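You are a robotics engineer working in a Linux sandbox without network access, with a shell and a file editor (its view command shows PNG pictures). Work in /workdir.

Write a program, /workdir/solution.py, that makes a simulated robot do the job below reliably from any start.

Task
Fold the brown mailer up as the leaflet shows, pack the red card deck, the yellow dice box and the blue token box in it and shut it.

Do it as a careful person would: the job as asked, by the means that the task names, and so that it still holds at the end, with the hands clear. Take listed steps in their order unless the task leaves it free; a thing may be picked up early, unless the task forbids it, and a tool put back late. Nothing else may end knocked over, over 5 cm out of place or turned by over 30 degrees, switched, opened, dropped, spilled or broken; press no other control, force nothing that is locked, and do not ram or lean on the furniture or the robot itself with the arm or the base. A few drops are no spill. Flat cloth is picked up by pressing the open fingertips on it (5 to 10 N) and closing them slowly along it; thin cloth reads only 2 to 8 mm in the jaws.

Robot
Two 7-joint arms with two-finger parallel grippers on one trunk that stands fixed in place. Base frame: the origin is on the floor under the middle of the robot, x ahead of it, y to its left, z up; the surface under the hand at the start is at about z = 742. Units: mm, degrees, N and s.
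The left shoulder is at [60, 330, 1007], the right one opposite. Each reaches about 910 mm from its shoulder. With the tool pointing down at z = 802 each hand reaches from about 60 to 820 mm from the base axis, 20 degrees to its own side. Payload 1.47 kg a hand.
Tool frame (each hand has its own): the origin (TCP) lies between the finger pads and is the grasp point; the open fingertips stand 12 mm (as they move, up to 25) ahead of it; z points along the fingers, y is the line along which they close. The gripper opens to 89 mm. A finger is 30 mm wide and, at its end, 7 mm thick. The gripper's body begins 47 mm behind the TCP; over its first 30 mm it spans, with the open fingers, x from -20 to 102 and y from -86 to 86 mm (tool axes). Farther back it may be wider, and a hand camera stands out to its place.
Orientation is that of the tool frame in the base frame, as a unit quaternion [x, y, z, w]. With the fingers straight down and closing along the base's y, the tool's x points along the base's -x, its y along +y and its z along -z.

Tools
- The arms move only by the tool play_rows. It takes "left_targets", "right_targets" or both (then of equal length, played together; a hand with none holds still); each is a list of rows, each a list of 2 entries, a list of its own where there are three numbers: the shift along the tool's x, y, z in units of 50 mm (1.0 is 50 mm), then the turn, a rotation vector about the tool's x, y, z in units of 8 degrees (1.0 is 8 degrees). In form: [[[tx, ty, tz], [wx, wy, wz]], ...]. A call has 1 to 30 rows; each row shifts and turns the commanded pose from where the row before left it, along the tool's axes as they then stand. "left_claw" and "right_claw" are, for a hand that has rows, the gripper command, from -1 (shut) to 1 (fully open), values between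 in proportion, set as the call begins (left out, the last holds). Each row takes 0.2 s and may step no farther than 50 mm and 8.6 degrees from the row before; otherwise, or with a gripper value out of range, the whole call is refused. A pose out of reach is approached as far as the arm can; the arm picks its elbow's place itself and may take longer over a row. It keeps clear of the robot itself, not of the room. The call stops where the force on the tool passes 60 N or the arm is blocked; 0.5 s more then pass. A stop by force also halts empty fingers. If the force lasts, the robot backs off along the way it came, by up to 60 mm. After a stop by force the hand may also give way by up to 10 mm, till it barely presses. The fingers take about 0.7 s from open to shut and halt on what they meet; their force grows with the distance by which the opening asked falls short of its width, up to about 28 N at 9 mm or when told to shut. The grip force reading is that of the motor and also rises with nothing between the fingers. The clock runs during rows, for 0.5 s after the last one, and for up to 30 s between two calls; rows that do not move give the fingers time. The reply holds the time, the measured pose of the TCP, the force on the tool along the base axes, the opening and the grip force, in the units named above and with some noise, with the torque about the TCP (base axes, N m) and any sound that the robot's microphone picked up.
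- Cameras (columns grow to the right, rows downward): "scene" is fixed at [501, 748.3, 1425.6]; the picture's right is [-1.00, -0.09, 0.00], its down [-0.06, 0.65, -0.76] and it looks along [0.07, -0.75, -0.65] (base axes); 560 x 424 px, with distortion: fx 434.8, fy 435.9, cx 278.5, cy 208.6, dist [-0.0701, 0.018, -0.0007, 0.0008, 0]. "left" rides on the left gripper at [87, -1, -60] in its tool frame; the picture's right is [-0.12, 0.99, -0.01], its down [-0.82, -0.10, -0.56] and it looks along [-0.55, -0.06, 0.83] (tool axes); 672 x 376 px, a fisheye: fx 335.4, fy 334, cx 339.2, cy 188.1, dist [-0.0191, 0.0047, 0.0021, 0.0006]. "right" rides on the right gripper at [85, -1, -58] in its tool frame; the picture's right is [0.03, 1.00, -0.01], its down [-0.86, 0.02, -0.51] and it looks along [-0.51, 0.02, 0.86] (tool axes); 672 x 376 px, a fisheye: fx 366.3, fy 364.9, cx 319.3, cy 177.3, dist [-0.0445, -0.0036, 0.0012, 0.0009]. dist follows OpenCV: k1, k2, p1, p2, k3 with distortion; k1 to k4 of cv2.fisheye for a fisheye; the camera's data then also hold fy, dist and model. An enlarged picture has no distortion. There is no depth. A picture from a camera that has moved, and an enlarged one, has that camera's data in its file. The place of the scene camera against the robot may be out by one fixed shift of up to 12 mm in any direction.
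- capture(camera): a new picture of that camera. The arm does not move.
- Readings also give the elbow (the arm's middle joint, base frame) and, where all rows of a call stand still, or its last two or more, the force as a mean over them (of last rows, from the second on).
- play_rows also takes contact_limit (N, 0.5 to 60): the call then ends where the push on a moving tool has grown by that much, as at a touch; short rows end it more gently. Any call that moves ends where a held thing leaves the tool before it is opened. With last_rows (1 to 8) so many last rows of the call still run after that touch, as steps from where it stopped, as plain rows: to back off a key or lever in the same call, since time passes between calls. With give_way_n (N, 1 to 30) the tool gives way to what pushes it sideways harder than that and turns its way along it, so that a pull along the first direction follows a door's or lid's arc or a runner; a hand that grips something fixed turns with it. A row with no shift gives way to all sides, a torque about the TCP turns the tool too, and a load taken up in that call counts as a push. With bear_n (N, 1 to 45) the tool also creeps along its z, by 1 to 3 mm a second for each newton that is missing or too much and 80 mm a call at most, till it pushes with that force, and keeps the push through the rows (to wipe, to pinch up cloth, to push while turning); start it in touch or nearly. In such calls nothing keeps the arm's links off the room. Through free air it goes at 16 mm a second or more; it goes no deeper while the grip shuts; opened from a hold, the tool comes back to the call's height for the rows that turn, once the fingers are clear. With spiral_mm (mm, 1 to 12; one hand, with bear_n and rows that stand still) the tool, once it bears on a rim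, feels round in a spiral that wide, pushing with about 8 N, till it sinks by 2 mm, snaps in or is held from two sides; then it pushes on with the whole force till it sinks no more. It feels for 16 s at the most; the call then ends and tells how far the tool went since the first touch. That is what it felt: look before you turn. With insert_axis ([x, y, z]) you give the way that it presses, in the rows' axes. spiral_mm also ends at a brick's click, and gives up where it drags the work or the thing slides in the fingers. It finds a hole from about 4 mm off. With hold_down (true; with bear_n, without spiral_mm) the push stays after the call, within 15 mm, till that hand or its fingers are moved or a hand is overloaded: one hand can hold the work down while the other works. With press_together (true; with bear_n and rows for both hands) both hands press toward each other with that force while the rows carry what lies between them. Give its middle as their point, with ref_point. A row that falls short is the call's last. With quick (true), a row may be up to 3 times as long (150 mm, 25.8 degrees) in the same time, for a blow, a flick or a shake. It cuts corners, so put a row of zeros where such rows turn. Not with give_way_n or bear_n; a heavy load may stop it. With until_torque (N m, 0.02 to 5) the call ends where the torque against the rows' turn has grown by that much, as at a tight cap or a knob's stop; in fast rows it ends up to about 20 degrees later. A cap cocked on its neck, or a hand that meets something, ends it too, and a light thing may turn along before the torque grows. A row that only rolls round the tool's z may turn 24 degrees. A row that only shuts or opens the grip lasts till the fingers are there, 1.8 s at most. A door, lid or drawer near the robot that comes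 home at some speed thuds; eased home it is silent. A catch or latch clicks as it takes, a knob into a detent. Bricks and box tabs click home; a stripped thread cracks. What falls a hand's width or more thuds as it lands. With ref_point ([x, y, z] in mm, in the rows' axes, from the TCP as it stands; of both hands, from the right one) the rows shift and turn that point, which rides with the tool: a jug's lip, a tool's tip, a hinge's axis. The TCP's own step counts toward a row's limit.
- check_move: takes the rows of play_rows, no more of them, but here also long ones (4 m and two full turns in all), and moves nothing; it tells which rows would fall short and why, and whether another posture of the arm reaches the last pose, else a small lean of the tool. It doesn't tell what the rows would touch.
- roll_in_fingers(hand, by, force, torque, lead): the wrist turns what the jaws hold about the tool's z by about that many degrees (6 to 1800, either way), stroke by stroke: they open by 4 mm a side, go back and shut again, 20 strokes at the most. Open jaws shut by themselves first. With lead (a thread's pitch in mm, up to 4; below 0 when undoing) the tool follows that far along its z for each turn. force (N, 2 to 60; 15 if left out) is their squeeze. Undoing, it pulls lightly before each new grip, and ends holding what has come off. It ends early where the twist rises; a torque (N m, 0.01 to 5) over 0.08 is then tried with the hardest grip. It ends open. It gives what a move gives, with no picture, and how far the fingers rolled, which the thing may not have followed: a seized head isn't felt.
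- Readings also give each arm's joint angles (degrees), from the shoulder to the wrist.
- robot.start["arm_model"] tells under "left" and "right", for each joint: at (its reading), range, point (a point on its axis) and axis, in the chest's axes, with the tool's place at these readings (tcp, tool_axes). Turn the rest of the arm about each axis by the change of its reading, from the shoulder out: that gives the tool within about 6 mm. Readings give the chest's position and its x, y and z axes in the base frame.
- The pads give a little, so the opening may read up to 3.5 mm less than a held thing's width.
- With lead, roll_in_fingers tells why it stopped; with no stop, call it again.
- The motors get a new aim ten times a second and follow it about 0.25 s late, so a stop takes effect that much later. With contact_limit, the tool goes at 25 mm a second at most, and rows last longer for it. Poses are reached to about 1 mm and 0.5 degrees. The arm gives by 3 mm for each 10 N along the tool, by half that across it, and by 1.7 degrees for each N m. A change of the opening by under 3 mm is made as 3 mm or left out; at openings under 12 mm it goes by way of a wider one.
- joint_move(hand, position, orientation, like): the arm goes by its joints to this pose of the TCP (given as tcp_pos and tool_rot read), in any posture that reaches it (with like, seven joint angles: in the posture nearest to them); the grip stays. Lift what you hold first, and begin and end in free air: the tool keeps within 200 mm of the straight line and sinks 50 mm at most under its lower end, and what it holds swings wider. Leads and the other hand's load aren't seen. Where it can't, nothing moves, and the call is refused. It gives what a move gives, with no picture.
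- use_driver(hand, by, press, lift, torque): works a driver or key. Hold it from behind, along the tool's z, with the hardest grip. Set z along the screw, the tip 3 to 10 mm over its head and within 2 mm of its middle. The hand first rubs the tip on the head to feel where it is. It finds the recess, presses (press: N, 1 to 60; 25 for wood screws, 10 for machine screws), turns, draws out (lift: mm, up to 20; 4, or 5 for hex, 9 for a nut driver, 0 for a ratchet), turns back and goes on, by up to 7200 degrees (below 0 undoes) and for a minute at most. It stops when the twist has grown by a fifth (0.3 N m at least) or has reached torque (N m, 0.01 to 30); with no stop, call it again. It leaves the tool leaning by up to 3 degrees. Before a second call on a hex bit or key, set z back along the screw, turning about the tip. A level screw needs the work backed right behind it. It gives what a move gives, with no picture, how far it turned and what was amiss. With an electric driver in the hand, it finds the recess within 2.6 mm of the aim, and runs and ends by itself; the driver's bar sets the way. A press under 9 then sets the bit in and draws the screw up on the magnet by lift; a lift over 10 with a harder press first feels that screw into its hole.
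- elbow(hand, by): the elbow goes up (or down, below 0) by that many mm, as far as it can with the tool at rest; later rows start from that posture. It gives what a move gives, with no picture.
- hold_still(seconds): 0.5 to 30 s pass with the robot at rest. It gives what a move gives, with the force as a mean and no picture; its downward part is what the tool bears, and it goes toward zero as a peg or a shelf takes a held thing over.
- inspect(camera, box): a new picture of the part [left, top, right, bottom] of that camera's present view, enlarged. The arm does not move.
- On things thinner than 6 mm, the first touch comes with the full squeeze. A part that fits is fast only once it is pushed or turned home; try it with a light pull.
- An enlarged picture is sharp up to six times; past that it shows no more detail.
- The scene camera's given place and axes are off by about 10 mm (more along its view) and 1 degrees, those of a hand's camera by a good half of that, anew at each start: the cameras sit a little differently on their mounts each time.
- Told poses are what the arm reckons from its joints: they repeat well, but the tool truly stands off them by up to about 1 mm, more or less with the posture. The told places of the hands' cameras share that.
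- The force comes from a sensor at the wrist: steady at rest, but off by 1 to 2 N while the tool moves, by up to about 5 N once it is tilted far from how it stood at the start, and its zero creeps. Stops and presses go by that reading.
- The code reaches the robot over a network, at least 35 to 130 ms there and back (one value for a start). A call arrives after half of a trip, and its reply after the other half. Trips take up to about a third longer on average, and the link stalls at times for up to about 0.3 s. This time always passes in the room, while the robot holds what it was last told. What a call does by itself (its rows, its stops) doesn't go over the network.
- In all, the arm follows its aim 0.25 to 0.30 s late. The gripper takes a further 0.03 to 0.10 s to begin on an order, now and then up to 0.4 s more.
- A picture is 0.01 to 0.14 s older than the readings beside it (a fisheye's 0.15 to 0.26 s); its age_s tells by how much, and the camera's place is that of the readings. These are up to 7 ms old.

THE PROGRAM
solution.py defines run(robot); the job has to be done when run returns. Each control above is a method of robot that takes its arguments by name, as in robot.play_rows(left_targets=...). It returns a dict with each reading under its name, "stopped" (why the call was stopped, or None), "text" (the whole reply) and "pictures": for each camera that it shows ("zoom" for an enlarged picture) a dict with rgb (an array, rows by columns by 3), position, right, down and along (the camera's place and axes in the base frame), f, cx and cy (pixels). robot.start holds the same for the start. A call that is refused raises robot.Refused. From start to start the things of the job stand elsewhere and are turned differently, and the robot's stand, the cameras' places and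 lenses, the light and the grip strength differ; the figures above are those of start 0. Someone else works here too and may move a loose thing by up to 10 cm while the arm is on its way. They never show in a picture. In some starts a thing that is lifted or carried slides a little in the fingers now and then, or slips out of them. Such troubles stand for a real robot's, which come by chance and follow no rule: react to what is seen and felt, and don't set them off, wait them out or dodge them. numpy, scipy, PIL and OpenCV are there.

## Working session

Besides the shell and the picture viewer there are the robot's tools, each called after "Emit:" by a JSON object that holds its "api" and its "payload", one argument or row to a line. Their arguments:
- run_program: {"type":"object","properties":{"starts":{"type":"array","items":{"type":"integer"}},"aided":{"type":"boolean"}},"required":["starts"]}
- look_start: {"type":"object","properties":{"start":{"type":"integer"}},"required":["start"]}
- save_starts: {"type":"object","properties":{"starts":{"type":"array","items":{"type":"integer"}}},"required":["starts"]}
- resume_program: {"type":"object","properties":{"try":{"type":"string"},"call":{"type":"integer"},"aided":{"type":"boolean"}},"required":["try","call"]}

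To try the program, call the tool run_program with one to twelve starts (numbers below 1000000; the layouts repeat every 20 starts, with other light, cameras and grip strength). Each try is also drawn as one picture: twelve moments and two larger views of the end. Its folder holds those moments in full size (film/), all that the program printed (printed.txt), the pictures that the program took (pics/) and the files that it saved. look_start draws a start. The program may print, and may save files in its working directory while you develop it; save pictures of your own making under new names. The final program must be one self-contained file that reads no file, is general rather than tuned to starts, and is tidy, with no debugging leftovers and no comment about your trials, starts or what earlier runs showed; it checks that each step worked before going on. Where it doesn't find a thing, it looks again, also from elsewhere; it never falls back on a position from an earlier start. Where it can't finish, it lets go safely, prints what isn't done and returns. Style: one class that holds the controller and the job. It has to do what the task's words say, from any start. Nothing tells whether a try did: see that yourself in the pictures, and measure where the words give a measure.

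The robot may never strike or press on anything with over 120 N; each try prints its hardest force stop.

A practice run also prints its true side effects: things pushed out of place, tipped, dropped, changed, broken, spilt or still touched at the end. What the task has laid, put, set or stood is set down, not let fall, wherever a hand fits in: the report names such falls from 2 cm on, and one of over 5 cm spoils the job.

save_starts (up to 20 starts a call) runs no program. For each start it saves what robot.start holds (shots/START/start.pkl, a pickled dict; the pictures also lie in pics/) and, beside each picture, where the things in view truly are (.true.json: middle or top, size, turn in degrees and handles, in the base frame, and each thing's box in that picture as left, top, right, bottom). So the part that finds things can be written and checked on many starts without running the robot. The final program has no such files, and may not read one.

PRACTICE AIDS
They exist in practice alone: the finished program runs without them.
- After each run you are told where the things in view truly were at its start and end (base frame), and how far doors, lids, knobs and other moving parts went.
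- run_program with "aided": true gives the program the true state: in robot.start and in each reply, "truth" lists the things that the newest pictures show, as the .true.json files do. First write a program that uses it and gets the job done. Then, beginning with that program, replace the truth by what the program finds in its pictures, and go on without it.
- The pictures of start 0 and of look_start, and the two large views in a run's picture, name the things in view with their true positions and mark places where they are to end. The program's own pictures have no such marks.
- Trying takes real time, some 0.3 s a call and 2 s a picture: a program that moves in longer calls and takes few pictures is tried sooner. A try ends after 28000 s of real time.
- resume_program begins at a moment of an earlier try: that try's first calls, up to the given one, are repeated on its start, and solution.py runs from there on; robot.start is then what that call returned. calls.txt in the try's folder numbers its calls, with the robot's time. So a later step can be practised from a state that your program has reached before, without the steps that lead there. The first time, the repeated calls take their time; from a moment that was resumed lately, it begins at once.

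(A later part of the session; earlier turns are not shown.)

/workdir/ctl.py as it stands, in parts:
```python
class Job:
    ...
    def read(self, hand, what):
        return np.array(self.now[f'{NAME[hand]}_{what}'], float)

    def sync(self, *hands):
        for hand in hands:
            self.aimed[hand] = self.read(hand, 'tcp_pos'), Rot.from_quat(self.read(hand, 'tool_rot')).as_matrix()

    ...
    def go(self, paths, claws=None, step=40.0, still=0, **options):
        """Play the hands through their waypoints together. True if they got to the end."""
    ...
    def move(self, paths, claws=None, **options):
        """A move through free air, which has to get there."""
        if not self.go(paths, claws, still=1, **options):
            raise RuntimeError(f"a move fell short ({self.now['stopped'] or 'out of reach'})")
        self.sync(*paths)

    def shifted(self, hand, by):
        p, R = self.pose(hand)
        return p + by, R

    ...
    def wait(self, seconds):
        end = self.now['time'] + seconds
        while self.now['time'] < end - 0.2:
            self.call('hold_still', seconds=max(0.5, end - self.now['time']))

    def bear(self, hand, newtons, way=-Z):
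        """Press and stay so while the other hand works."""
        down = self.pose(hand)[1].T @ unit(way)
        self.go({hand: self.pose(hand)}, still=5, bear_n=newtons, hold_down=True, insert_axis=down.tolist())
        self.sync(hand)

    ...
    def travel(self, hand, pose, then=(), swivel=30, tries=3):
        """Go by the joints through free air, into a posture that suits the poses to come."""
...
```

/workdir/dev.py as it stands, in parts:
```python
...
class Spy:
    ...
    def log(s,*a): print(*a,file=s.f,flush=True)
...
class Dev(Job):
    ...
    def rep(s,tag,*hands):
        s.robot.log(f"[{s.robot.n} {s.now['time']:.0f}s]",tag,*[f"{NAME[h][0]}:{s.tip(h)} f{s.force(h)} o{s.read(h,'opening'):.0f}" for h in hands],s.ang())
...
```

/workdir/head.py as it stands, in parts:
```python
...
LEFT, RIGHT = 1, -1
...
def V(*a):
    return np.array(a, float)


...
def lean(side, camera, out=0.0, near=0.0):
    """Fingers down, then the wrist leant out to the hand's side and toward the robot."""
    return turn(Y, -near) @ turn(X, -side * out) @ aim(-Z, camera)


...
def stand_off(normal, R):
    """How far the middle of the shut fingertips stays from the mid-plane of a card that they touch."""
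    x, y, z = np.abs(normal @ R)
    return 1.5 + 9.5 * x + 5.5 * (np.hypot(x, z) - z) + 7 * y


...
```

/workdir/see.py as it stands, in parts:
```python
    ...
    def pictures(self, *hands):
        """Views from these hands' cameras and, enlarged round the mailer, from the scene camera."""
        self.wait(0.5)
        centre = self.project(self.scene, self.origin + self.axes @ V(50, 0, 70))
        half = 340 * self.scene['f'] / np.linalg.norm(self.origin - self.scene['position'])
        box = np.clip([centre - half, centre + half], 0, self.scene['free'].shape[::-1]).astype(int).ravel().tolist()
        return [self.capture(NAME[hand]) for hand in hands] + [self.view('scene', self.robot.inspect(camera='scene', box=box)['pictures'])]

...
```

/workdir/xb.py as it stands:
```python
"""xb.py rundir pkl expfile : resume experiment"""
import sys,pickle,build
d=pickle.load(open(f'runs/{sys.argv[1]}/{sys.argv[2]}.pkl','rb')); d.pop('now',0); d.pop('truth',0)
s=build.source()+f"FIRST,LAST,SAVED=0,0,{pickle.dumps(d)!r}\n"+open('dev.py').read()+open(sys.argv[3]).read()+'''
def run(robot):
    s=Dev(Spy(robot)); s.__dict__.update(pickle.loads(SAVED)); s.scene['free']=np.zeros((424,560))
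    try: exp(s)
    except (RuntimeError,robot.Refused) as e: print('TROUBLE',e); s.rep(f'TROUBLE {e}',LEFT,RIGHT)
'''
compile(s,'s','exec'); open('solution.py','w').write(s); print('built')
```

```bash
cd /workdir && cat runs/069_start41/log.txt | cut -c1-250; cat > x1.py <<'E'
def exp(s):
    s.move({RIGHT: s.shifted(RIGHT, (s.H + 20) * Z)}); s.rep('up',LEFT,RIGHT)
    s.pictures(LEFT,RIGHT); s.rep('after',LEFT,RIGHT)
E
python3 xb.py 066_start41 look105 x1.py; sed -n '/== 2 /,/RETRY/p' runs/066_start41/log.txt | grep '#' ; sed -n '/== 2 /,/RETRY/p' runs/066_start44/log.txt | grep '#'; cat runs/066_start41/printed.txt | head
```

```text
[0 156s] begin l:[250.1  57.3  91.4] f[1.6 2.2 0.6] o0 r:[ 16.2 -24.4   6.8] f[-2.  -1.4 21.2] o0 BW=32 LFE=-37 L=2 RFE=-37 TF=2 M=[ 4.7 -0.3  1.3] -2 t0
[4 157s] after l:[249.9  57.   90.9] f[1.4 2.1 0.2] o0 r:[ 16.3 -24.4   6.8] f[-1.8 -1.6 20.7] o0 BW=32 LFE=-37 L=2 RFE=-37 TF=2 M=[ 4.7 -0.3  1.3] -2 t0
[5 159s] up l:[250.2  56.8  90.9] f[1.5 1.8 0.2] o0 r:[ 14.  -25.6  90.4] f[-0.2 -0.2  0.3] o0 BW=32 L=2 RFE=-37 TF=2 M=[ 2.6 -1.1  1.3] -2 t0
[9 160s] after l:[250.1  56.7  90.9] f[1.4 1.7 0.1] o0 r:[ 14.2 -25.5  90.4] f[-0.2 -0.2  0.4] o0 BW=32 L=2 RFE=-37 TF=2 M=[ 2.6 -1.1  1.3] -2 t0
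built
   # 109 ['heard: thud']
TROUBLE 2 raising the back wall the mailer is not to be seen
cpu 24
```

Emit:
{"api": "resume_program", "payload": {
  "try": "066_start41",
  "call": 107,
  "aided": true
}}

```text
start 41: the program ran to its end; ended at 159 s after 5 calls; force stops 0; side effects: order flap is still touched; order hangs over the edge; picture: runs/070_start41/film.png
truly, at the start (base frame, mm): brown mailer middle [529.0, -87.0, 732.0], turned -93.0 degrees; red card deck middle [639.0, 283.0, 739.0], turned 34.0 degrees; brown mailer inside top [533.0, -88.0, 733.0], turned -93.0 degrees; yellow dice box middle [715.0, -290.0, 738.0], turned -2.0 degrees; blue token box middle [616.0, -442.0, 738.0], turned -3.0 degrees; brown mailer left front ear middle [446.0, 36.0, 732.0], turned to -0.0 degrees (shut 90.0, open 0.0); brown mailer left wall top middle [539.0, 86.0, 732.0], turned to 0.0 degrees (shut 90.0, open 0.0); brown mailer left inner wall middle [541.0, 125.0, 732.0], turned to 0.0 degrees (shut 90.0, open 0.0); brown mailer left outer wall middle [536.0, 46.0, 732.0], turned to -0.0 degrees (shut 90.0, open 0.0); brown mailer front wall middle [439.0, -82.0, 732.0], turned to -0.0 degrees (shut 90.0, open 0.0); brown mailer left back ear middle [625.0, 26.0, 732.0], turned to 0.0 degrees (shut 90.0, open 0.0); brown mailer right inner wall middle [517.0, -300.0, 732.0], turned to 0.0 degrees (shut 90.0, open 0.0); brown mailer right wall top middle [519.0, -261.0, 732.0], turned to 0.0 degrees (shut 90.0, open 0.0); brown mailer right front ear middle [433.0, -200.0, 732.0], turned to -0.0 degrees (shut 90.0, open 0.0); brown mailer right outer wall middle [521.0, -221.0, 732.0], turned to -0.0 degrees (shut 90.0,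 open 0.0); brown mailer back wall middle [620.0, -92.0, 732.0], turned to -0.0 degrees (shut 90.0, open 0.0)
truly, at the end (base frame, mm): brown mailer middle [469.0, -92.0, 732.0], turned -86.0 degrees; red card deck middle [639.0, 283.0, 739.0], turned 34.0 degrees; brown mailer inside top [473.0, -92.0, 733.0], turned -86.0 degrees; yellow dice box middle [715.0, -290.0, 738.0], turned -2.0 degrees; blue token box middle [616.0, -442.0, 738.0], turned -3.0 degrees; brown mailer tuck flap middle [700.0, -77.0, 846.0], turned to 1.6 degrees (shut 90.0, open 0.0); brown mailer left lid wing middle [621.0, 31.0, 799.0], turned to 1.2 degrees (shut 90.0, open 0.0); brown mailer front wall middle [415.0, -96.0, 768.0], turned to 90.6 degrees (shut 90.0, open 0.0); brown mailer back wall middle [555.0, -87.0, 751.0], turned to 31.4 degrees (shut 90.0, open 0.0); brown mailer lid middle [629.0, -81.0, 799.0], turned to 1.8 degrees (shut 90.0, open 0.0); brown mailer right front ear middle [409.0, -210.0, 767.0], turned to -37.4 degrees (shut 90.0, open 0.0); brown mailer right back ear middle [561.0, -205.0, 750.0], turned to 0.6 degrees (shut 90.0, open 0.0); brown mailer right outer wall middle [478.0, -226.0, 732.0], turned to -0.0 degrees (shut 90.0, open 0.0); brown mailer right lid wing middle [637.0, -194.0, 799.0], turned to 1.1 degrees (shut 90.0, open 0.0); brown mailer right wall top middle [481.0, -266.0, 732.0], turned to 1.0 degrees (shut 90.0, open 0.0); brown mailer left back ear middle [545.0, 31.0, 750.0], turned to 0.1 degrees (shut 90.0, open 0.0)
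truly, parts that move: brown mailer left front ear turns from 90 (shut) to 0 (open) degrees: -0 at the start, -37.4 to -0 on the way, -37.4 at the end; brown mailer left wall top turns from 90 (shut) to 0 (open) degrees: 0 at the start, 0 to 0 on the way, 0 at the end; brown mailer left inner wall turns from 90 (shut) to 0 (open) degrees: 0 at the start, 0 to 0 on the way, 0 at the end; brown mailer left outer wall turns from 90 (shut) to 0 (open) degrees: -0 at the start, -0 to -0 on the way, 0 at the end; brown mailer front wall turns from 90 (shut) to 0 (open) degrees: -0 at the start, -0 to 90.6 on the way, 90.6 at the end; brown mailer left back ear turns from 90 (shut) to 0 (open) degrees: 0 at the start, 0 to 0.1 on the way, 0.1 at the end; brown mailer right inner wall turns from 90 (shut) to 0 (open) degrees: 0 at the start, 0 to 0 on the way, 0 at the end; brown mailer right wall top turns from 90 (shut) to 0 (open) degrees: 0 at the start, 0 to 1.1 on the way, 1 at the end
```

```bash
cd /workdir && cat > t70.py <<'E'
import re,glob,numpy as np
for f in sorted(glob.glob('runs/0[56]*/log.txt')):
    prev=None; tags=[]; step=''
    for l in open(f):
        if l.startswith('=='): step=l.split()[1]
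        m=re.match(r'\[(\d+) (\d+)s\] LOOK ([\d.]+) \[([^\]]*)\] err\[([^\]]*)\]',l)
        if m:
            p=np.array(m[4].split(),float)-np.array(m[5].split(),float)
            if prev is not None and np.hypot(*(p-prev)[:2])>35 and not any(t in('pinched','dragged') for t in tags[-1:]) and (tags or int(m[1])-pc!=5):
                print(f[5:-8],'step',step,'call',pc,m[1],m[2]+'s',(p-prev).round(),round(np.hypot(*(p-prev)[:2])),tags[-3:])
            prev=p; tags=[]; pc=int(m[1])
        else:
            m=re.match(r'\[(\d+) (\d+)s\] (\S+)',l)
            if m: tags.append(m[3])
E
python3 t70.py
```

```text
052_start17 step 1 call 176 191 259s [-216.  470.   47.] 517 ['slide', 'on', 'slid']
054_start17 step 8 call 349 367 547s [-46.  -7. -31.] 47 ['slide', 'on', 'slid']
054_start2 step 2 call 107 120 164s [-41. -22.  12.] 47 ['tilted']
057_start12 step 2 call 135 145 206s [-39.  10. -17.] 40 ['pinned', '66']
057_start9 step 10 call 403 420 614s [-86. 103. -58.] 134 ['grasp']
057_start9 step 10 call 457 474 678s [-81. 105. -57.] 133 ['grasp']
057_start9 step 10 call 511 528 743s [-84. 103. -58.] 133 ['grasp']
057_start9 step 10 call 569 586 810s [-84. 104. -58.] 134 ['grasp']
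057_start9 step 10 call 623 640 875s [-81. 105. -59.] 133 ['grasp']
057_start9 step 10 call 677 694 938s [-83. 103. -57.] 132 ['grasp']
057_start9 step 10 call 735 752 1004s [-82. 105. -58.] 133 ['grasp']
057_start9 step 10 call 789 806 1069s [-84. 102. -58.] 132 ['grasp']
057_start9 step 10 call 843 860 1134s [-81. 105. -57.] 133 ['grasp']
057_start9 step 10 call 901 918 1198s [-83. 103. -58.] 132 ['grasp']
057_start9 step 10 call 955 972 1264s [-81. 105. -57.] 133 ['grasp']
057_start9 step 10 call 1009 1026 1329s [-80. 107. -58.] 134 ['grasp']
066_start29 step 9 call 346 359 534s [38. 19. 18.] 42 ['grasp']
066_start41 step 2 call 105 115 164s [-81. -14.  25.] 82 ['pinned', '66']
066_start44 step 2 call 118 128 184s [-123.  -57.   43.] 136 ['pinned', '66']
```

```bash
cd /workdir && cat > x1.py <<'E'
def exp(s):
    R=lean(RIGHT, Y, out=20)
    def M():
        m=s.robot.fresh.get('brown mailer'); return V(*(s.axes.T@(V(*m['centre'])-s.origin))[:2],m['yaw']+90-s.state['turn']) if m else V(999,0,0)
    for i in range(60):
        a=M()
        s.go({RIGHT: s.shifted(RIGHT, (s.H + 20) * Z)},still=1); s.sync(RIGHT); b=M()
        if abs(b).max()>20: s.rep('jump at lift',LEFT,RIGHT); print(i,a,b); break
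        path = [(V(14, -25, z + 1.5 + stand_off(Z, R)), R) for z in (20, 10, 3)]
        s.go({RIGHT:path},still=1); s.sync(RIGHT); c=M(); s.bear(RIGHT,22)
        s.robot.log(i,a,b,c,M())
        if abs(M()).max()>20: s.rep('jump',LEFT,RIGHT); print(i,a,b,c); break
    s.pictures(LEFT,RIGHT); s.rep('after',LEFT,RIGHT)
E
python3 xb.py 066_start41 look105 x1.py
```

```text
built
```

Emit:
{"api": "resume_program", "payload": {
  "try": "066_start41",
  "call": 107,
  "aided": true
}}

```text
start 41: the program ran to its end; ended at 290 s after 85 calls; force stops 0; side effects: order is still touched; picture: runs/071_start41/film.png
truly, at the start (base frame, mm): brown mailer middle [529.0, -87.0, 732.0], turned -93.0 degrees; red card deck middle [639.0, 283.0, 739.0], turned 34.0 degrees; brown mailer inside top [533.0, -88.0, 733.0], turned -93.0 degrees; yellow dice box middle [715.0, -290.0, 738.0], turned -2.0 degrees; blue token box middle [616.0, -442.0, 738.0], turned -3.0 degrees; brown mailer left front ear middle [446.0, 36.0, 732.0], turned to -0.0 degrees (shut 90.0, open 0.0); brown mailer left wall top middle [539.0, 86.0, 732.0], turned to 0.0 degrees (shut 90.0, open 0.0); brown mailer left inner wall middle [541.0, 125.0, 732.0], turned to 0.0 degrees (shut 90.0, open 0.0); brown mailer left outer wall middle [536.0, 46.0, 732.0], turned to -0.0 degrees (shut 90.0, open 0.0); brown mailer front wall middle [439.0, -82.0, 732.0], turned to -0.0 degrees (shut 90.0, open 0.0); brown mailer left back ear middle [625.0, 26.0, 732.0], turned to 0.0 degrees (shut 90.0, open 0.0); brown mailer right inner wall middle [517.0, -300.0, 732.0], turned to 0.0 degrees (shut 90.0, open 0.0); brown mailer right wall top middle [519.0, -261.0, 732.0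], turned to 0.0 degrees (shut 90.0, open 0.0); brown mailer right front ear middle [433.0, -200.0, 732.0], turned to -0.0 degrees (shut 90.0, open 0.0); brown mailer right outer wall middle [521.0, -221.0, 732.0], turned to -0.0 degrees (shut 90.0, open 0.0); brown mailer back wall middle [620.0, -92.0, 732.0], turned to -0.0 degrees (shut 90.0, open 0.0)
truly, at the end (base frame, mm): brown mailer middle [478.0, -69.0, 732.0], turned -100.0 degrees; red card deck middle [639.0, 283.0, 739.0], turned 34.0 degrees; brown mailer inside top [481.0, -70.0, 733.0], turned -100.0 degrees; yellow dice box middle [715.0, -290.0, 738.0], turned -2.0 degrees; blue token box middle [616.0, -442.0, 738.0], turned -3.0 degrees; brown mailer left lid wing middle [665.0, 13.0, 778.0], turned to 0.5 degrees (shut 90.0, open 0.0); brown mailer back wall middle [565.0, -84.0, 746.0], turned to 21.8 degrees (shut 90.0, open 0.0); brown mailer right outer wall middle [455.0, -201.0, 732.0], turned to 0.0 degrees (shut 90.0, open 0.0); brown mailer front wall middle [418.0, -59.0, 768.0], turned to 79.6 degrees (shut 90.0, open 0.0); brown mailer right back ear middle [543.0, -200.0, 745.0], turned to 0.5 degrees (shut 90.0, open 0.0); brown mailer right front ear middle [385.0, -168.0, 764.0], turned to -36.9 degrees (shut 90.0, open 0.0); brown mailer tuck flap middle [725.0, -112.0, 809.0], turned to 0.4 degrees (shut 90.0, open 0.0); brown mailer right wall top middle [448.0, -241.0, 732.0], turned to 0.7 degrees (shut 90.0, open 0.0); brown mailer lid middle [646.0, -98.0, 778.0], turned to -0.6 degrees (shut 90.0, open 0.0); brown mailer left back ear middle [583.0, 32.0, 745.0], turned to 0.1 degrees (shut 90.0, open 0.0); brown mailer right inner wall middle [442.0, -279.0, 733.0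], turned to 0.8 degrees (shut 90.0, open 0.0)
truly, parts that move: brown mailer left front ear turns from 90 (shut) to 0 (open) degrees: -0 at the start, -37.4 to -0 on the way, -37.1 at the end; brown mailer left wall top turns from 90 (shut) to 0 (open) degrees: 0 at the start, 0 to 0 on the way, 0 at the end; brown mailer left inner wall turns from 90 (shut) to 0 (open) degrees: 0 at the start, 0 to 0 on the way, 0 at the end; brown mailer left outer wall turns from 90 (shut) to 0 (open) degrees: -0 at the start, -0 to -0 on the way, 0 at the end; brown mailer front wall turns from 90 (shut) to 0 (open) degrees: -0 at the start, -0 to 90.6 on the way, 79.6 at the end; brown mailer left back ear turns from 90 (shut) to 0 (open) degrees: 0 at the start, 0 to 0.1 on the way, 0.1 at the end; brown mailer right inner wall turns from 90 (shut) to 0 (open) degrees: 0 at the start, 0 to 0.8 on the way, 0.8 at the end; brown mailer right wall top turns from 90 (shut) to 0 (open) degrees: 0 at the start, 0 to 1.1 on the way, 0.7 at the end
26 [ 15.7  18.7 -14.8] [ 13.7  18.9 -15.8] [  9.8  20.3 -15.8]
```

```bash
cd /workdir && sed 's/  */ /g' runs/071_start41/log.txt | cut -c1-200 | awk 'NR<8 || NR%6==0 || /#|jump|after/' | head -40
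```

```text
0 [ 4.7 -0.3 -1.8] [ 2.6 -1.1 -1.8] [ 1.5 -2. -1.8] [ 3.6 -1.2 -1.8]
1 [ 3.6 -1.2 -1.8] [ 2.5 -2.1 -1.8] [ 1.4 -3. -2.8] [ 3.6 -1.2 -2.8]
2 [ 3.6 -1.2 -2.8] [ 2.4 -3.1 -2.8] [ 1.4 -3. -2.8] [ 3.5 -2.2 -2.8]
3 [ 3.5 -2.2 -2.8] [ 2.4 -3.1 -2.8] [ 1.3 -4. -2.8] [ 3.4 -3.2 -3.8]
4 [ 3.4 -3.2 -3.8] [ 2.3 -4.1 -3.8] [-2.7 -4.6 -4.8] [-17.1 2.9 -11.8]
5 [-17.1 2.9 -11.8] [-11.2 1.3 -11.8] [-17.1 2.9 -11.8] [-15. 3.7 -11.8]
6 [-15. 3.7 -11.8] [ -9.1 2.1 -11.8] [-15.1 2.7 -11.8] [-12. 3.4 -10.8]
11 [ -4.6 6.7 -11.8] [ -0.7 5.3 -11.8] [ -5.7 5.8 -11.8] [ -2.5 7.5 -11.8]
17 [ 2.8 10. -12.8] [ 4.7 9.7 -12.8] [ 0.9 11.1 -12.8] [ 3. 11.9 -12.8]
23 [ 11.5 17.1 -13.8] [ 15.3 14.7 -13.8] [ 10.4 16.2 -13.8] [ 12.6 18. -13.8]
[81 288s] jump l:[249.6 56.7 91. ] f[0.9 1.6 0.2] o0 r:[ 16.4 -23.9 6.9] f[-4.5 -1.3 18.5] o0 BW=22 FW=80 RFE=-37 M=[12.9 21. 1.3] -16 t0
[85 289s] after l:[249.6 56.7 91. ] f[1. 1.6 0.2] o0 r:[ 16.4 -23.9 6.9] f[-5.5 -1.4 22.5] o0 BW=22 FW=80 RFE=-37 M=[12.9 21. 1.3] -16 t0
```

```bash
cd /workdir && cat > x1.py <<'E'
def exp(s):
    s.rep('begin',LEFT,RIGHT)
    s.pictures(LEFT,RIGHT); s.rep('after',LEFT,RIGHT)
    print(open('log.txt').read())
E
python3 xb.py 066_start44 look118 x1.py
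```

```text
built
```

Emit:
{"api": "resume_program", "payload": {
  "try": "066_start44",
  "call": 121,
  "aided": true
}}

```text
start 44: the program ran to its end; ended at 178 s after 4 calls; force stops 0; side effects: order flap is still touched; picture: runs/072_start44/film.png
truly, at the start (base frame, mm): brown mailer middle [586.0, 144.0, 743.0], turned -89.0 degrees; red card deck middle [473.0, -225.0, 750.0], turned 118.0 degrees; brown mailer inside top [591.0, 144.0, 745.0], turned -89.0 degrees; yellow dice box middle [685.0, -250.0, 750.0], turned -68.0 degrees; blue token box middle [714.0, 395.0, 750.0], turned -130.0 degrees; brown mailer front wall middle [491.0, 142.0, 743.0], turned to 0.0 degrees (shut 90.0, open 0.0); brown mailer left front ear middle [490.0, 256.0, 743.0], turned to -0.0 degrees (shut 90.0, open 0.0); brown mailer right inner wall middle [590.0, -56.0, 743.0], turned to 0.0 degrees (shut 90.0, open 0.0); energy drink can middle [457.0, -413.0, 803.0], turned -53.0 degrees; brown mailer right front ear middle [494.0, 27.0, 743.0], turned to -0.0 degrees (shut 90.0, open 0.0); brown mailer right wall top middle [590.0, -19.0, 743.0], turned to 0.0 degrees (shut 90.0, open 0.0); brown mailer left outer wall middle [584.0, 269.0, 743.0], turned to -0.0 degrees (shut 90.0, open 0.0); brown mailer right outer wall middle [589.0, 18.0, 743.0], turned to -0.0 degrees (shut 90.0, open 0.0); brown mailer left wall top middle [583.0, 307.0, 743.0], turned to 0.0 degrees (shut 90.0, open 0.0); brown mailer left inner wall middle [582.0, 344.0, 743.0], turned to 0.0 degrees (shut 90.0, open 0.0); brown mailer back wall middle [682.0, 146.0, 743.0], turned to -0.0 degrees (shut 90.0, open 0.0)
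truly, at the end (base frame, mm): brown mailer middle [457.0, 137.0, 743.0], turned -86.0 degrees; red card deck middle [538.0, -244.0, 750.0], turned 118.0 degrees; brown mailer inside top [462.0, 138.0, 745.0], turned -86.0 degrees; yellow dice box middle [685.0, -250.0, 750.0], turned -68.0 degrees; blue token box middle [714.0, 395.0, 750.0], turned -130.0 degrees; brown mailer tuck flap middle [703.0, 153.0, 861.0], turned to 1.7 degrees (shut 90.0, open 0.0); brown mailer left lid wing middle [620.0, 253.0, 811.0], turned to 1.2 degrees (shut 90.0, open 0.0); brown mailer front wall middle [398.0, 134.0, 777.0], turned to 93.8 degrees (shut 90.0, open 0.0); brown mailer lid middle [627.0, 148.0, 811.0], turned to 2.0 degrees (shut 90.0, open 0.0); brown mailer back wall middle [548.0, 143.0, 761.0], turned to 30.9 degrees (shut 90.0, open 0.0); brown mailer right front ear middle [386.0, 25.0, 777.0], turned to -43.5 degrees (shut 90.0, open 0.0); brown mailer right outer wall middle [465.0, 12.0, 744.0], turned to 0.2 degrees (shut 90.0, open 0.0); brown mailer right back ear middle [554.0, 28.0, 760.0], turned to 0.1 degrees (shut 90.0, open 0.0); brown mailer right wall top middle [467.0, -25.0, 744.0], turned to 1.1 degrees (shut 90.0, open 0.0); brown mailer right lid wing middle [633.0, 43.0, 811.0], turned to 0.6 degrees (shut 90.0, open 0.0); brown mailer left front ear middle [373.0, 239.0, 777.0], turned to -43.4 degrees (shut 90.0, open 0.0)
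truly, parts that move: brown mailer front wall turns from 90 (shut) to 0 (open) degrees: 0 at the start, 0 to 161.9 on the way, 93.8 at the end; brown mailer left front ear turns from 90 (shut) to 0 (open) degrees: -0 at the start, -78.9 to -0 on the way, -43.4 at the end; brown mailer right inner wall turns from 90 (shut) to 0 (open) degrees: 0 at the start, 0 to 1.4 on the way, 1.2 at the end; brown mailer right front ear turns from 90 (shut) to 0 (open) degrees: -0 at the start, -78.9 to -0 on the way, -43.5 at the end; brown mailer right wall top turns from 90 (shut) to 0 (open) degrees: 0 at the start, 0 to 1.7 on the way, 1.1 at the end; brown mailer left outer wall turns from 90 (shut) to 0 (open) degrees: -0 at the start, -0 to 0.2 on the way, 0 at the end; brown mailer right outer wall turns from 90 (shut) to 0 (open) degrees: -0 at the start, -0 to 3.9 on the way, 0.2 at the end; brown mailer left wall top turns from 90 (shut) to 0 (open) degrees: 0 at the start, 0 to 0 on the way, 0 at the end
[0 177s] begin l:[264.3  51.   93.9] f[-1.5  1.2 -2.1] o0 r:[  6.8 -29.3  81.7] f[-0.2  0.1 -0.1] o0 BW=31 FW=94 LFE=-43 L=2 RFE=-44 TF=2 M=[-1.4 -0.8  0.5] -0 t0
[4 178s] after l:[264.3  51.   93.9] f[-1.3  1.2 -2.2] o0 r:[  6.8 -29.1  81.5] f[-0.1  0.1 -0.1] o0 BW=31 FW=94 LFE=-43 L=2 RFE=-44 TF=2 M=[-1.4 -0.8  0.5] -0 t0
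```

```bash
cd /workdir && for f in runs/06[1-6]_*/log.txt runs/05[4-9]_*/log.txt; do grep -B1 -A1 -i "passed\|overload\|60 N\|too hard\|limit" $f | grep -v '^--' | sed 's/  */ /g' | cut -c1-130 | sed "s|^|$(basename $(dirname $f)) |"; done | head -60; cat runs/06[146]_*/log.txt | grep '^   #' | sed 's/# [0-9]*//; s/[0-9.]\+/N/g' | sort | uniq -c | sort -rn | head -20 | cut -c1-220
```

```text
061_start19 [40 60s] on item l:[187.6 357.9 14.1] f[-1.2 0.6 4.5] o0 M=[ 0.9 -0.8 1.3] 0 t0
061_start19  # 41 ['stopped in row 5 (left hand): the force on the tool passed its limit at 60 N (the readings are from ']
061_start19 [41 61s] slid l:[213.7 337.6 14.4] f[-0.7 0.4 3.1] o0 M=[ 0.9 -0.8 1.3] 0 t0
061_start20 [84 121s] dragged l:[-41.7 208.2 -17.6] f[-49.1 -0.3 4.5] o0 r:[ -47.9 -158.5 -0.4] f[ 2.4 -0.4 4.3] o0 M=[-40.3 24.1 1.5] -25 t0
061_start20  # 85 ['stopped in row 3 (left hand): the force on the tool passed its limit at 84 N (the readings are from ']
061_start20 })
061_start20  raise RuntimeError(f"a move fell short ({self.now['stopped'] or 'out of reach'})")
061_start20 RuntimeError: a move fell short (stopped in row 3 (left hand): the force on the tool passed its limit at 84 N (the readings are fr
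061_start20 
061_start21 [60 94s] 150 l:[-10.1 29.1 39.3] f[-6.6 1. 6.6] o0 r:[ 40.3 -42.8 2.1] f[ 0.5 -0.1 27.5] o0 FW=140 LFE=-10 RFE=-10 M=[5.9 2.2 1.5]
061_start21  # 62 ['stopped (right hand): the force on the tool passed its limit at 60 N (the readings are from after th']
061_start21 [63 101s] far l:[ 4.6 27.1 26.6] f[-1.8 1. 5.8] o0 r:[ 42.1 -44.9 3.1] f[ 0.3 -1.2 3.3] o0 FW=157 LFE=-67 RFE=-67 M=[10.8 -0. 1.5]
064_start29 [74 115s] 150 l:[-11.3 28.1 40.3] f[-5.4 2.2 8.4] o0 r:[ 38. -44.5 1.9] f[-2.4 -1.6 28.5] o0 FW=141 LFE=-10 RFE=-10 M=[4.4 1.2 1.3
064_start29  # 76 ['stopped (right hand): the force on the tool passed its limit at 62 N (the readings are from after th']
064_start29 [77 122s] far l:[ 1.6 27.3 26.5] f[-0.5 1.2 7.4] o0 r:[ 39.6 -45.1 2.8] f[-0.1 -1.7 3.7] o0 FW=157 LFE=-66 RFE=-66 M=[10.3 0.5 1.3
064_start38 [74 110s] 150 r:[-13.8 -28.8 38.1] f[-5.3 -1.9 6.3] o0 l:[36.8 43.7 2.5] f[ 0.1 -0.7 27.7] o0 FW=140 LFE=-9 RFE=-9 M=[ 5.6 -1.6 1.
064_start38  # 76 ['stopped (left hand): the force on the tool passed its limit at 60 N (the readings are from after the']
064_start38 [77 118s] far r:[ 1.7 -26.2 25.5] f[-1. -1.7 6.1] o0 l:[39.7 46.4 3.2] f[-0.8 0.6 3.5] o0 FW=157 LFE=-68 RFE=-68 M=[12.5 0.5 1.3] 
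066_start41 [64 95s] 150 l:[-9.8 29.2 39.8] f[-6.1 2.7 6.1] o0 r:[ 39.7 -43.9 2.4] f[-0.2 -0.3 26.8] o0 FW=141 LFE=-11 RFE=-11 M=[5.2 1.1 1.3]
066_start41  # 66 ['stopped (right hand): the force on the tool passed its limit at 60 N (the readings are from after th']
066_start41 [67 103s] far l:[ 7. 27.8 26.6] f[-1.4 2.8 5.8] o0 r:[ 42.6 -46.4 3.3] f[ 0.6 -0.9 2.6] o0 FW=158 LFE=-68 RFE=-68 M=[12.2 -0.2 1.3
054_start17 [105 148s] 150 l:[-10.5 28.3 40.3] f[-7.5 2. 7.9] o0 r:[ 41.6 -43.8 1.8] f[-1.7 -2. 27.1] o0 FW=141 LFE=-9 RFE=-9 M=[4.9 2.2 1.1] 
054_start17  # 107 ['stopped (right hand): the force on the tool passed its limit at 60 N (the readings are from after th']
054_start17 [108 156s] far l:[ 1.8 27.7 26.3] f[-3.3 1.6 6.4] o0 r:[ 42.6 -43.9 2.6] f[-1. -1.1 3.5] o0 FW=158 LFE=-69 RFE=-69 M=[7.8 1.6 1.1]
054_start2  # 251 ['stopped in row 5 (left hand): the held thing left the tool; the commanded pose is now the measured o']
054_start2  # 254 ['stopped in row 6 (left hand): the force on the tool passed its limit at 82 N (the readings are from ']
054_start2 de
054_start2  raise RuntimeError(f"a move fell short ({self.now['stopped'] or 'out of reach'})")
054_start2 RuntimeError: a move fell short (stopped in row 6 (left hand): the force on the tool passed its limit at 82 N (the readings are fr
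054_start2 
058_start14 [485 703s] pinched l:[ 84. 66.6 197. ] f[-0.6 -0.3 -0.4] o3 BW=87 LLW=94 L=-10 RBE=92 RIW=58 RLW=95 ROW=51 RWT=60 M=[-0.8 0.4 1.2]
058_start14  # 486 ['stopped in row 20 (left hand): the force on the tool passed its limit at 88 N (the readings are from']
058_start14 [487 712s] creased l:[-20.4 67.3 173.6] f[-1.8 -0.1 3.5] o4 r:[ -9.2 -85.6 82.6] f[-0.1 -0.1 3.3] o0 LIW=106 LLW=95 LWT=70 L=20 RB
058_start14 [490 717s] out l:[ -5.5 112.2 176.5] f[-1.1 -0.8 1.8] o20 LIW=105 LLW=75 LWT=70 L=10 RBE=88 RIW=80 RLW=98 ROW=54 RWT=37 TF=46 M=[-
058_start14  # 493 ['stopped in row 11 (left hand): the force on the tool passed its limit at 66 N (the readings are from']
058_start14 [493 724s] 87 l:[ 6. 53.4 199.8] f[0.4 0.2 4.9] o55 r:[ -9.1 -87. 81.4] f[ 0.6 -0.5 -0.2] o0 BW=85 LLW=80 L=18 RBE=95 RIW=83 RLW=1
058_start14 [515 761s] LOOK 0.86 [480.4 70.1 1.1] err[-0.6 -0.9 0.1] L=6 TF=42 LLW=81 ROW=90(54) RWT=90(52) RIW=90(66) RLW=97 RBE=90(87)
058_start14  # 518 ['stopped in row 26 (left hand): the force on the tool passed its limit at 66 N (the readings are from']
058_start14 [518 771s] 87 l:[ 8.7 53.7 154.2] f[1.4 0.5 5. ] o56 r:[ -0.8 -90.5 78.6] f[ 0.8 -0. 1.7] o0 LIW=76 LLW=80 LWT=42 L=16 RBE=100 RFE
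058_start16 [40 60s] on item r:[ 25.4 -395.4 15.3] f[-2.3 0.2 5.4] o0 M=[-0.1 -0.7 1.1] -0 t0
058_start16  # 41 ['stopped in row 9 (right hand): the force on the tool passed its limit at 60 N (the readings are from']
058_start16 [41 62s] slid r:[ 99.3 -362.2 15.7] f[ 0.6 -0.2 0.6] o0 M=[-0.1 -0.7 1.1] -0 t0
058_start16 [803 1113s] pinched l:[105.8 67.6 202.5] f[-1. -0.9 0.2] o3 BW=85 LLW=94 L=-14 RBE=95 RIW=61 RLW=96 ROW=50 RWT=57 TF=3 M=[ 0.4 -1.
058_start16  # 804 ['stopped in row 20 (left hand): the force on the tool passed its limit at 82 N (the readings are from']
058_start16 [805 1122s] creased l:[-18.8 68.8 192.4] f[-1.7 -0.6 5.2] o4 r:[ -9.8 -88. 86.8] f[-3. -1.5 5.8] o0 LIW=94 LLW=114 LWT=24 L=19 RBE
058_start16 [808 1128s] out l:[ -2.7 112.1 186.3] f[ 0.2 -0.7 0.1] o20 LIW=76 LLW=74 LWT=41 L=5 RIW=78 RLW=98 ROW=53 RWT=39 M=[-12.6 -0.1 1.1]
058_start16  # 811 ['stopped in row 26 (left hand): the force on the tool passed its limit at 68 N (the readings are from']
058_start16 [811 1137s] 87 l:[ -4.7 47.6 165.8] f[ 1.9 -1.2 4.9] o56 r:[ -9. -88.8 84.8] f[-0.6 -1. -0.1] o0 LIW=88 LLW=81 LWT=30 L=15 RBE=99 
058_start18 [74 110s] 150 r:[-13.4 -28.7 38.6] f[-7.3 -1. 7.3] o0 l:[37.6 44.5 2.5] f[-0.7 1.9 28.5] o0 FW=140 LFE=-9 RFE=-9 M=[ 5.7 -2.8 0.9]
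058_start18  # 76 ['stopped (left hand): the force on the tool passed its limit at 60 N (the readings are from after the']
058_start18 [77 117s] far r:[ 2. -26.6 25.9] f[-2.8 -2.3 7.2] o0 l:[39.7 46.4 3.2] f[-0.5 1.7 3.4] o0 FW=157 LFE=-65 RFE=-65 M=[11.7 -0.6 0.9]
     63     ['stopped in row N (right hand): the force on the tool changed by as much as was asked; the commanded ']
     56     ['heard: click, click']
     34     ['stopped in row N (left hand): the force on the tool changed by as much as was asked; the commanded p']
     18     ['stopped in row N (right hand): the force on the tool changed by as much as was asked; the commanded']
     18     ['stopped in row N (left hand): the force on the tool changed by as much as was asked; the commanded ']
      5     ['stopped in row N (left hand): the held thing left the tool; the commanded pose is now the measured o']
      3     ['stopped (right hand): the force on the tool passed its limit at N N (the readings are from after th']
      2     ['stopped in row N (right hand): the held thing left the tool; the commanded pose is now the measured ']
      2     ['stopped in row N (left hand): the force on the tool passed its limit at N N (the readings are from ']
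      1     ['stopped in row N (right hand): the held thing left the tool; the commanded pose is now the measured']
      1     ['stopped (left hand): the force on the tool passed its limit at N N (the readings are from after the']
      1     ['heard: thud']
```

Emit:
{"api": "resume_program", "payload": {
  "try": "066_start44",
  "call": 123,
  "aided": true
}}

```text
start 44: the program ran to its end; ended at 182 s after 4 calls; force stops 0; side effects: order right inner is still touched; order left inner is still touched; order hangs over the edge; picture: runs/073_start44/film.png
truly, at the start (base frame, mm): brown mailer middle [586.0, 144.0, 743.0], turned -89.0 degrees; red card deck middle [473.0, -225.0, 750.0], turned 118.0 degrees; brown mailer inside top [591.0, 144.0, 745.0], turned -89.0 degrees; yellow dice box middle [685.0, -250.0, 750.0], turned -68.0 degrees; blue token box middle [714.0, 395.0, 750.0], turned -130.0 degrees; brown mailer front wall middle [491.0, 142.0, 743.0], turned to 0.0 degrees (shut 90.0, open 0.0); brown mailer left front ear middle [490.0, 256.0, 743.0], turned to -0.0 degrees (shut 90.0, open 0.0); brown mailer right inner wall middle [590.0, -56.0, 743.0], turned to 0.0 degrees (shut 90.0, open 0.0); energy drink can middle [457.0, -413.0, 803.0], turned -53.0 degrees; brown mailer right front ear middle [494.0, 27.0, 743.0], turned to -0.0 degrees (shut 90.0, open 0.0); brown mailer right wall top middle [590.0, -19.0, 743.0], turned to 0.0 degrees (shut 90.0, open 0.0); brown mailer left outer wall middle [584.0, 269.0, 743.0], turned to -0.0 degrees (shut 90.0, open 0.0); brown mailer right outer wall middle [589.0, 18.0, 743.0], turned to -0.0 degrees (shut 90.0, open 0.0); brown mailer left wall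 top middle [583.0, 307.0, 743.0], turned to 0.0 degrees (shut 90.0, open 0.0); brown mailer left inner wall middle [582.0, 344.0, 743.0], turned to 0.0 degrees (shut 90.0, open 0.0); brown mailer back wall middle [682.0, 146.0, 743.0], turned to -0.0 degrees (shut 90.0, open 0.0)
truly, at the end (base frame, mm): brown mailer middle [333.0, 81.0, 745.0], turned -44.0 degrees; red card deck middle [538.0, -244.0, 750.0], turned 118.0 degrees; brown mailer inside top [337.0, 84.0, 747.0], turned -44.0 degrees; yellow dice box middle [685.0, -250.0, 750.0], turned -68.0 degrees; blue token box middle [714.0, 395.0, 750.0], turned -130.0 degrees; brown mailer right inner wall middle [478.0, -57.0, 748.0], turned to 0.2 degrees (shut 90.0, open 0.0); brown mailer right wall top middle [451.0, -32.0, 748.0], turned to -0.1 degrees (shut 90.0, open 0.0); brown mailer right outer wall middle [424.0, -6.0, 748.0], turned to -2.3 degrees (shut 90.0, open 0.0); brown mailer right front ear middle [358.0, -47.0, 787.0], turned to -43.4 degrees (shut 90.0, open 0.0); brown mailer right back ear middle [480.0, 69.0, 757.0], turned to 0.1 degrees (shut 90.0, open 0.0); brown mailer tuck flap middle [516.0, 276.0, 817.0], turned to 1.2 degrees (shut 90.0, open 0.0); brown mailer right lid wing middle [534.0, 141.0, 789.0], turned to 0.6 degrees (shut 90.0, open 0.0); brown mailer front wall middle [293.0, 40.0, 783.0], turned to 93.9 degrees (shut 90.0, open 0.0); brown mailer back wall middle [398.0, 149.0, 754.0], turned to 23.1 degrees (shut 90.0, open 0.0); brown mailer lid middle [458.0, 214.0, 786.0], turned to -0.3 degrees (shut 90.0, open 0.0); brown mailer left lid wing middle [382.0, 286.0, 783.0], turned to 1.1 degrees (shut 90.0, open 0.0)
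truly, parts that move: brown mailer front wall turns from 90 (shut) to 0 (open) degrees: 0 at the start, 0 to 93.9 on the way, 93.9 at the end; brown mailer left front ear turns from 90 (shut) to 0 (open) degrees: -0 at the start, -43.4 to -0 on the way, -43 at the end; brown mailer right inner wall turns from 90 (shut) to 0 (open) degrees: 0 at the start, 0 to 1.1 on the way, 0.2 at the end; brown mailer right front ear turns from 90 (shut) to 0 (open) degrees: -0 at the start, -43.5 to -0 on the way, -43.4 at the end; brown mailer right wall top turns from 90 (shut) to 0 (open) degrees: 0 at the start, -0.1 to 1.1 on the way, -0.1 at the end; brown mailer left outer wall turns from 90 (shut) to 0 (open) degrees: -0 at the start, -0 to -0 on the way, -0 at the end; brown mailer right outer wall turns from 90 (shut) to 0 (open) degrees: -0 at the start, -2.3 to 0.2 on the way, -2.3 at the end; brown mailer left wall top turns from 90 (shut) to 0 (open) degrees: 0 at the start, 0 to 0 on the way, 0 at the end
[0 181s] begin l:[264.4  51.1  93.9] f[-1.7  1.  -2.3] o0 r:[  13.7 -203.4    7.7] f[ 0.1 -0.2  0. ] o0 BW=23 FW=94 LFE=-43 RFE=-43 ROW=-2 M=[-129.3  -47.4    2.5] 42 t4
[4 182s] after l:[264.3  51.   93.9] f[-1.7  1.1 -2.2] o0 r:[  13.8 -203.4    8. ] f[ 0.  -0.2 -0. ] o0 BW=23 FW=94 LFE=-43 RFE=-43 ROW=-2 M=[-129.3  -47.4    2.5] 42 t4
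```

```bash
cd /workdir && cat > x1.py <<'E'
def exp(s):
    def M():
        m=s.robot.fresh.get('brown mailer'); return V(*(s.axes.T@(V(*m['centre'])-s.origin))[:2],m['yaw']+90-s.state['turn']) if m else V(999,0,0)
    R=lean(RIGHT, X, out=15); x,y=15, -(s.L / 2 + 2 * s.H - 25)
    s.robot.inspect(camera='left',box=[200,100,480,376])
    for i in range(50):
        s.travel(RIGHT,(V(x,y,125),R)); a=M()
        s.move({RIGHT:(V(x,y,20),R)}); b=M()
        s.wait(3); c=M()
        s.move({RIGHT:(V(x,y,125),R)})
        s.travel(RIGHT,(V(14,-25,110),lean(RIGHT,Y,out=20))); d=M()
        if i%10==0 or abs(d).max()>15: print(i,s.now['time'],a,b,c,d)
        if abs(d).max()>15: break
    s.rep('after',LEFT,RIGHT)
    print(open('log.txt').read()[-600:])
E
python3 xb.py 066_start44 look118 x1.py
```

```text
built
```

Emit:
{"api": "resume_program", "payload": {
  "try": "066_start44",
  "call": 121,
  "aided": true
}}

```text
start 44: the program ran to its end; ended at 188 s after 6 calls; force stops 0; side effects: none; picture: runs/074_start44/film.png
truly, at the start (base frame, mm): brown mailer middle [586.0, 144.0, 743.0], turned -89.0 degrees; red card deck middle [473.0, -225.0, 750.0], turned 118.0 degrees; brown mailer inside top [591.0, 144.0, 745.0], turned -89.0 degrees; yellow dice box middle [685.0, -250.0, 750.0], turned -68.0 degrees; blue token box middle [714.0, 395.0, 750.0], turned -130.0 degrees; brown mailer front wall middle [491.0, 142.0, 743.0], turned to 0.0 degrees (shut 90.0, open 0.0); brown mailer left front ear middle [490.0, 256.0, 743.0], turned to -0.0 degrees (shut 90.0, open 0.0); brown mailer right inner wall middle [590.0, -56.0, 743.0], turned to 0.0 degrees (shut 90.0, open 0.0); energy drink can middle [457.0, -413.0,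 803.0], turned -53.0 degrees; brown mailer right front ear middle [494.0, 27.0, 743.0], turned to -0.0 degrees (shut 90.0, open 0.0); brown mailer right wall top middle [590.0, -19.0, 743.0], turned to 0.0 degrees (shut 90.0, open 0.0); brown mailer left outer wall middle [584.0, 269.0, 743.0], turned to -0.0 degrees (shut 90.0, open 0.0); brown mailer right outer wall middle [589.0, 18.0, 743.0], turned to -0.0 degrees (shut 90.0, open 0.0); brown mailer left wall top middle [583.0, 307.0, 743.0], turned to 0.0 degrees (shut 90.0, open 0.0); brown mailer left inner wall middle [582.0, 344.0, 743.0], turned to 0.0 degrees (shut 90.0, open 0.0); brown mailer back wall middle [682.0, 146.0, 743.0], turned to -0.0 degrees (shut 90.0, open 0.0)
truly, at the end (base frame, mm): brown mailer middle [403.0, 122.0, 769.0], turned -74.0 degrees; red card deck middle [538.0, -244.0, 750.0], turned 118.0 degrees; brown mailer inside top [407.0, 123.0, 768.0], turned -74.0 degrees; yellow dice box middle [685.0, -250.0, 750.0], turned -68.0 degrees; blue token box middle [714.0, 395.0, 750.0], turned -130.0 degrees; brown mailer tuck flap middle [667.0, 198.0, 744.0], turned to 1.3 degrees (shut 90.0, open 0.0); brown mailer front wall middle [364.0, 111.0, 823.0], turned to 93.8 degrees (shut 90.0, open 0.0); brown mailer back wall middle [490.0, 147.0, 744.0], turned to 23.4 degrees (shut 90.0, open 0.0); brown mailer right front ear middle [377.0, 3.0, 831.0], turned to -43.4 degrees (shut 90.0, open 0.0); brown mailer right outer wall middle [437.0, 1.0, 769.0], turned to -0.0 degrees (shut 90.0, open 0.0); brown mailer right back ear middle [520.0, 36.0, 744.0], turned to 0.1 degrees (shut 90.0, open 0.0); brown mailer right wall top middle [448.0, -35.0, 768.0], turned to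 -1.2 degrees (shut 90.0, open 0.0); brown mailer lid middle [580.0, 173.0, 744.0], turned to 0.1 degrees (shut 90.0, open 0.0); brown mailer right lid wing middle [609.0, 72.0, 744.0], turned to 0.6 degrees (shut 90.0, open 0.0); brown mailer left front ear middle [317.0, 209.0, 831.0], turned to -43.2 degrees (shut 90.0, open 0.0); brown mailer left lid wing middle [551.0, 274.0, 744.0], turned to 1.1 degrees (shut 90.0, open 0.0)
truly, parts that move: brown mailer front wall turns from 90 (shut) to 0 (open) degrees: 0 at the start, 0 to 93.8 on the way, 93.8 at the end; brown mailer left front ear turns from 90 (shut) to 0 (open) degrees: -0 at the start, -43.4 to -0 on the way, -43.2 at the end; brown mailer right inner wall turns from 90 (shut) to 0 (open) degrees: 0 at the start, -0.8 to 1.2 on the way, -0.8 at the end; brown mailer right front ear turns from 90 (shut) to 0 (open) degrees: -0 at the start, -43.5 to -0 on the way, -43.4 at the end; brown mailer right wall top turns from 90 (shut) to 0 (open) degrees: 0 at the start, -1.2 to 1.1 on the way, -1.2 at the end; brown mailer left outer wall turns from 90 (shut) to 0 (open) degrees: -0 at the start, -0 to -0 on the way, -0 at the end; brown mailer right outer wall turns from 90 (shut) to 0 (open) degrees: -0 at the start, -0 to 0.2 on the way, -0 at the end; brown mailer left wall top turns from 90 (shut) to 0 (open) degrees: 0 at the start, 0 to 0 on the way, 0 at the end
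0 188.0 [-2.4 -0.8 -1.3] [-2.5 -1.8 -1.3] [-56.4 -11.8  11.7] [-56.4 -11.8  11.7]
[6 188s] after l:[264.3  51.2  94. ] f[-1.5  1.3 -2.3] o0 r:[ 13.7 -24.7 109.8] f[-0.5  0.  -0.1] o0 BW=23 FW=94 LFE=-43 RFE=-43 M=[-56.4 -11.8  26.5] 12 t24
```

```bash
cd /workdir && cat > x1.py <<'E'
def exp(s):
    def M(n='brown mailer'):
        m=s.robot.fresh.get(n); return V(*(s.axes.T@(V(*m['centre'])-s.origin)),m.get('yaw',0)+90-s.state['turn']) if m else V(999,0,0,0)
    s.travel(RIGHT,(V(15,-202,125),lean(RIGHT, X, out=15)))
    s.pictures(LEFT)
    for i in range(100):
        s.wait(0.5); d=M()
        if i<6 or i%4==0 or abs(d).max()>15: print(i,s.now['time'],d,M('tuck flap')[:3])
        if abs(d).max()>15: break
    s.wait(1); s.rep('after',LEFT,RIGHT)
    print(open('log.txt').read()[-600:])
E
python3 xb.py 066_start44 look118 x1.py
```

```text
built
```

Emit:
{"api": "resume_program", "payload": {
  "try": "066_start44",
  "call": 121,
  "aided": true
}}

```text
start 44: the program ran to its end; ended at 205 s after 26 calls; force stops 0; side effects: none; picture: runs/075_start44/film.png
truly, at the start (base frame, mm): brown mailer middle [586.0, 144.0, 743.0], turned -89.0 degrees; red card deck middle [473.0, -225.0, 750.0], turned 118.0 degrees; brown mailer inside top [591.0, 144.0, 745.0], turned -89.0 degrees; yellow dice box middle [685.0, -250.0, 750.0], turned -68.0 degrees; blue token box middle [714.0, 395.0, 750.0], turned -130.0 degrees; brown mailer front wall middle [491.0, 142.0, 743.0], turned to 0.0 degrees (shut 90.0, open 0.0); brown mailer left front ear middle [490.0, 256.0, 743.0], turned to -0.0 degrees (shut 90.0, open 0.0); brown mailer right inner wall middle [590.0, -56.0, 743.0], turned to 0.0 degrees (shut 90.0, open 0.0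); energy drink can middle [457.0, -413.0, 803.0], turned -53.0 degrees; brown mailer right front ear middle [494.0, 27.0, 743.0], turned to -0.0 degrees (shut 90.0, open 0.0); brown mailer right wall top middle [590.0, -19.0, 743.0], turned to 0.0 degrees (shut 90.0, open 0.0); brown mailer left outer wall middle [584.0, 269.0, 743.0], turned to -0.0 degrees (shut 90.0, open 0.0); brown mailer right outer wall middle [589.0, 18.0, 743.0], turned to -0.0 degrees (shut 90.0, open 0.0); brown mailer left wall top middle [583.0, 307.0, 743.0], turned to 0.0 degrees (shut 90.0, open 0.0); brown mailer left inner wall middle [582.0, 344.0, 743.0], turned to 0.0 degrees (shut 90.0, open 0.0); brown mailer back wall middle [682.0, 146.0, 743.0], turned to -0.0 degrees (shut 90.0, open 0.0)
truly, at the end (base frame, mm): brown mailer middle [369.0, 81.0, 768.0], turned -43.0 degrees; red card deck middle [538.0, -244.0, 750.0], turned 118.0 degrees; brown mailer inside top [373.0, 85.0, 768.0], turned -43.0 degrees; yellow dice box middle [685.0, -250.0, 750.0], turned -68.0 degrees; blue token box middle [714.0, 395.0, 750.0], turned -130.0 degrees; brown mailer right front ear middle [409.0, -34.0, 832.0], turned to -43.3 degrees (shut 90.0, open 0.0); brown mailer right inner wall middle [516.0, -55.0, 771.0], turned to 1.1 degrees (shut 90.0, open 0.0); brown mailer right wall top middle [489.0, -30.0, 769.0], turned to 1.0 degrees (shut 90.0, open 0.0); brown mailer right outer wall middle [461.0, -4.0, 769.0], turned to 0.2 degrees (shut 90.0, open 0.0); brown mailer tuck flap middle [557.0, 282.0, 745.0], turned to 1.2 degrees (shut 90.0, open 0.0); brown mailer right lid wing middle [572.0, 144.0, 745.0], turned to 0.6 degrees (shut 90.0, open 0.0); brown mailer front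 wall middle [342.0, 52.0, 824.0], turned to 93.8 degrees (shut 90.0, open 0.0); brown mailer right back ear middle [514.0, 68.0, 744.0], turned to 0.1 degrees (shut 90.0, open 0.0); brown mailer lid middle [495.0, 216.0, 744.0], turned to -0.1 degrees (shut 90.0, open 0.0); brown mailer back wall middle [431.0, 147.0, 744.0], turned to 24.2 degrees (shut 90.0, open 0.0); brown mailer left front ear middle [252.0, 113.0, 831.0], turned to -43.0 degrees (shut 90.0, open 0.0)
truly, parts that move: brown mailer front wall turns from 90 (shut) to 0 (open) degrees: 0 at the start, 0 to 93.8 on the way, 93.8 at the end; brown mailer left front ear turns from 90 (shut) to 0 (open) degrees: -0 at the start, -43.4 to -0 on the way, -43 at the end; brown mailer right inner wall turns from 90 (shut) to 0 (open) degrees: 0 at the start, 0 to 1.2 on the way, 1.1 at the end; brown mailer right front ear turns from 90 (shut) to 0 (open) degrees: -0 at the start, -43.5 to -0 on the way, -43.3 at the end; brown mailer right wall top turns from 90 (shut) to 0 (open) degrees: 0 at the start, 0 to 1.1 on the way, 1 at the end; brown mailer left outer wall turns from 90 (shut) to 0 (open) degrees: -0 at the start, -0 to -0 on the way, -0 at the end; brown mailer right outer wall turns from 90 (shut) to 0 (open) degrees: -0 at the start, -0 to 0.2 on the way, 0.2 at the end; brown mailer left wall top turns from 90 (shut) to 0 (open) degrees: 0 at the start, 0 to 0 on the way, 0 at the end
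0 181.4 [-2.4 -0.8  0.5 -1.3] [244.   -4.2 117.5]
1 182.5 [-2.4 -0.8  0.5 -1.3] [244.   -4.2 117.5]
2 183.6 [-2.4 -0.8  0.5 -1.3] [244.   -4.2 117.5]
3 184.6 [-2.4 -0.8  0.5 -1.3] [244.   -4.2 117.5]
4 185.7 [-2.4 -0.8  0.5 -1.3] [244.   -4.2 117.5]
5 186.8 [-2.4 -0.8  0.5 -1.3] [244.   -4.2 117.5]
8 190.1 [-2.4 -0.8  0.5 -1.3] [244.   -4.2 117.5]
12 194.5 [-2.4 -0.8  0.5 -1.3] [244.   -4.2 117.5]
16 198.8 [-2.4 -0.8  0.5 -1.3] [244.   -4.2 117.5]
20 203.2 [-93.4 -50.1  23.5  42.7] [109.2 136.3  11.5]
[26 205s] after l:[264.3  51.   93.9] f[-1.6  1.2 -1.8] o0 r:[  15.2 -201.8  124.6] f[-0.1  0.1 -0.2] o0 BW=24 FW=94 LFE=-43 RFE=-43 M=[-93.4 -50.1  25.5] 43 t24
```

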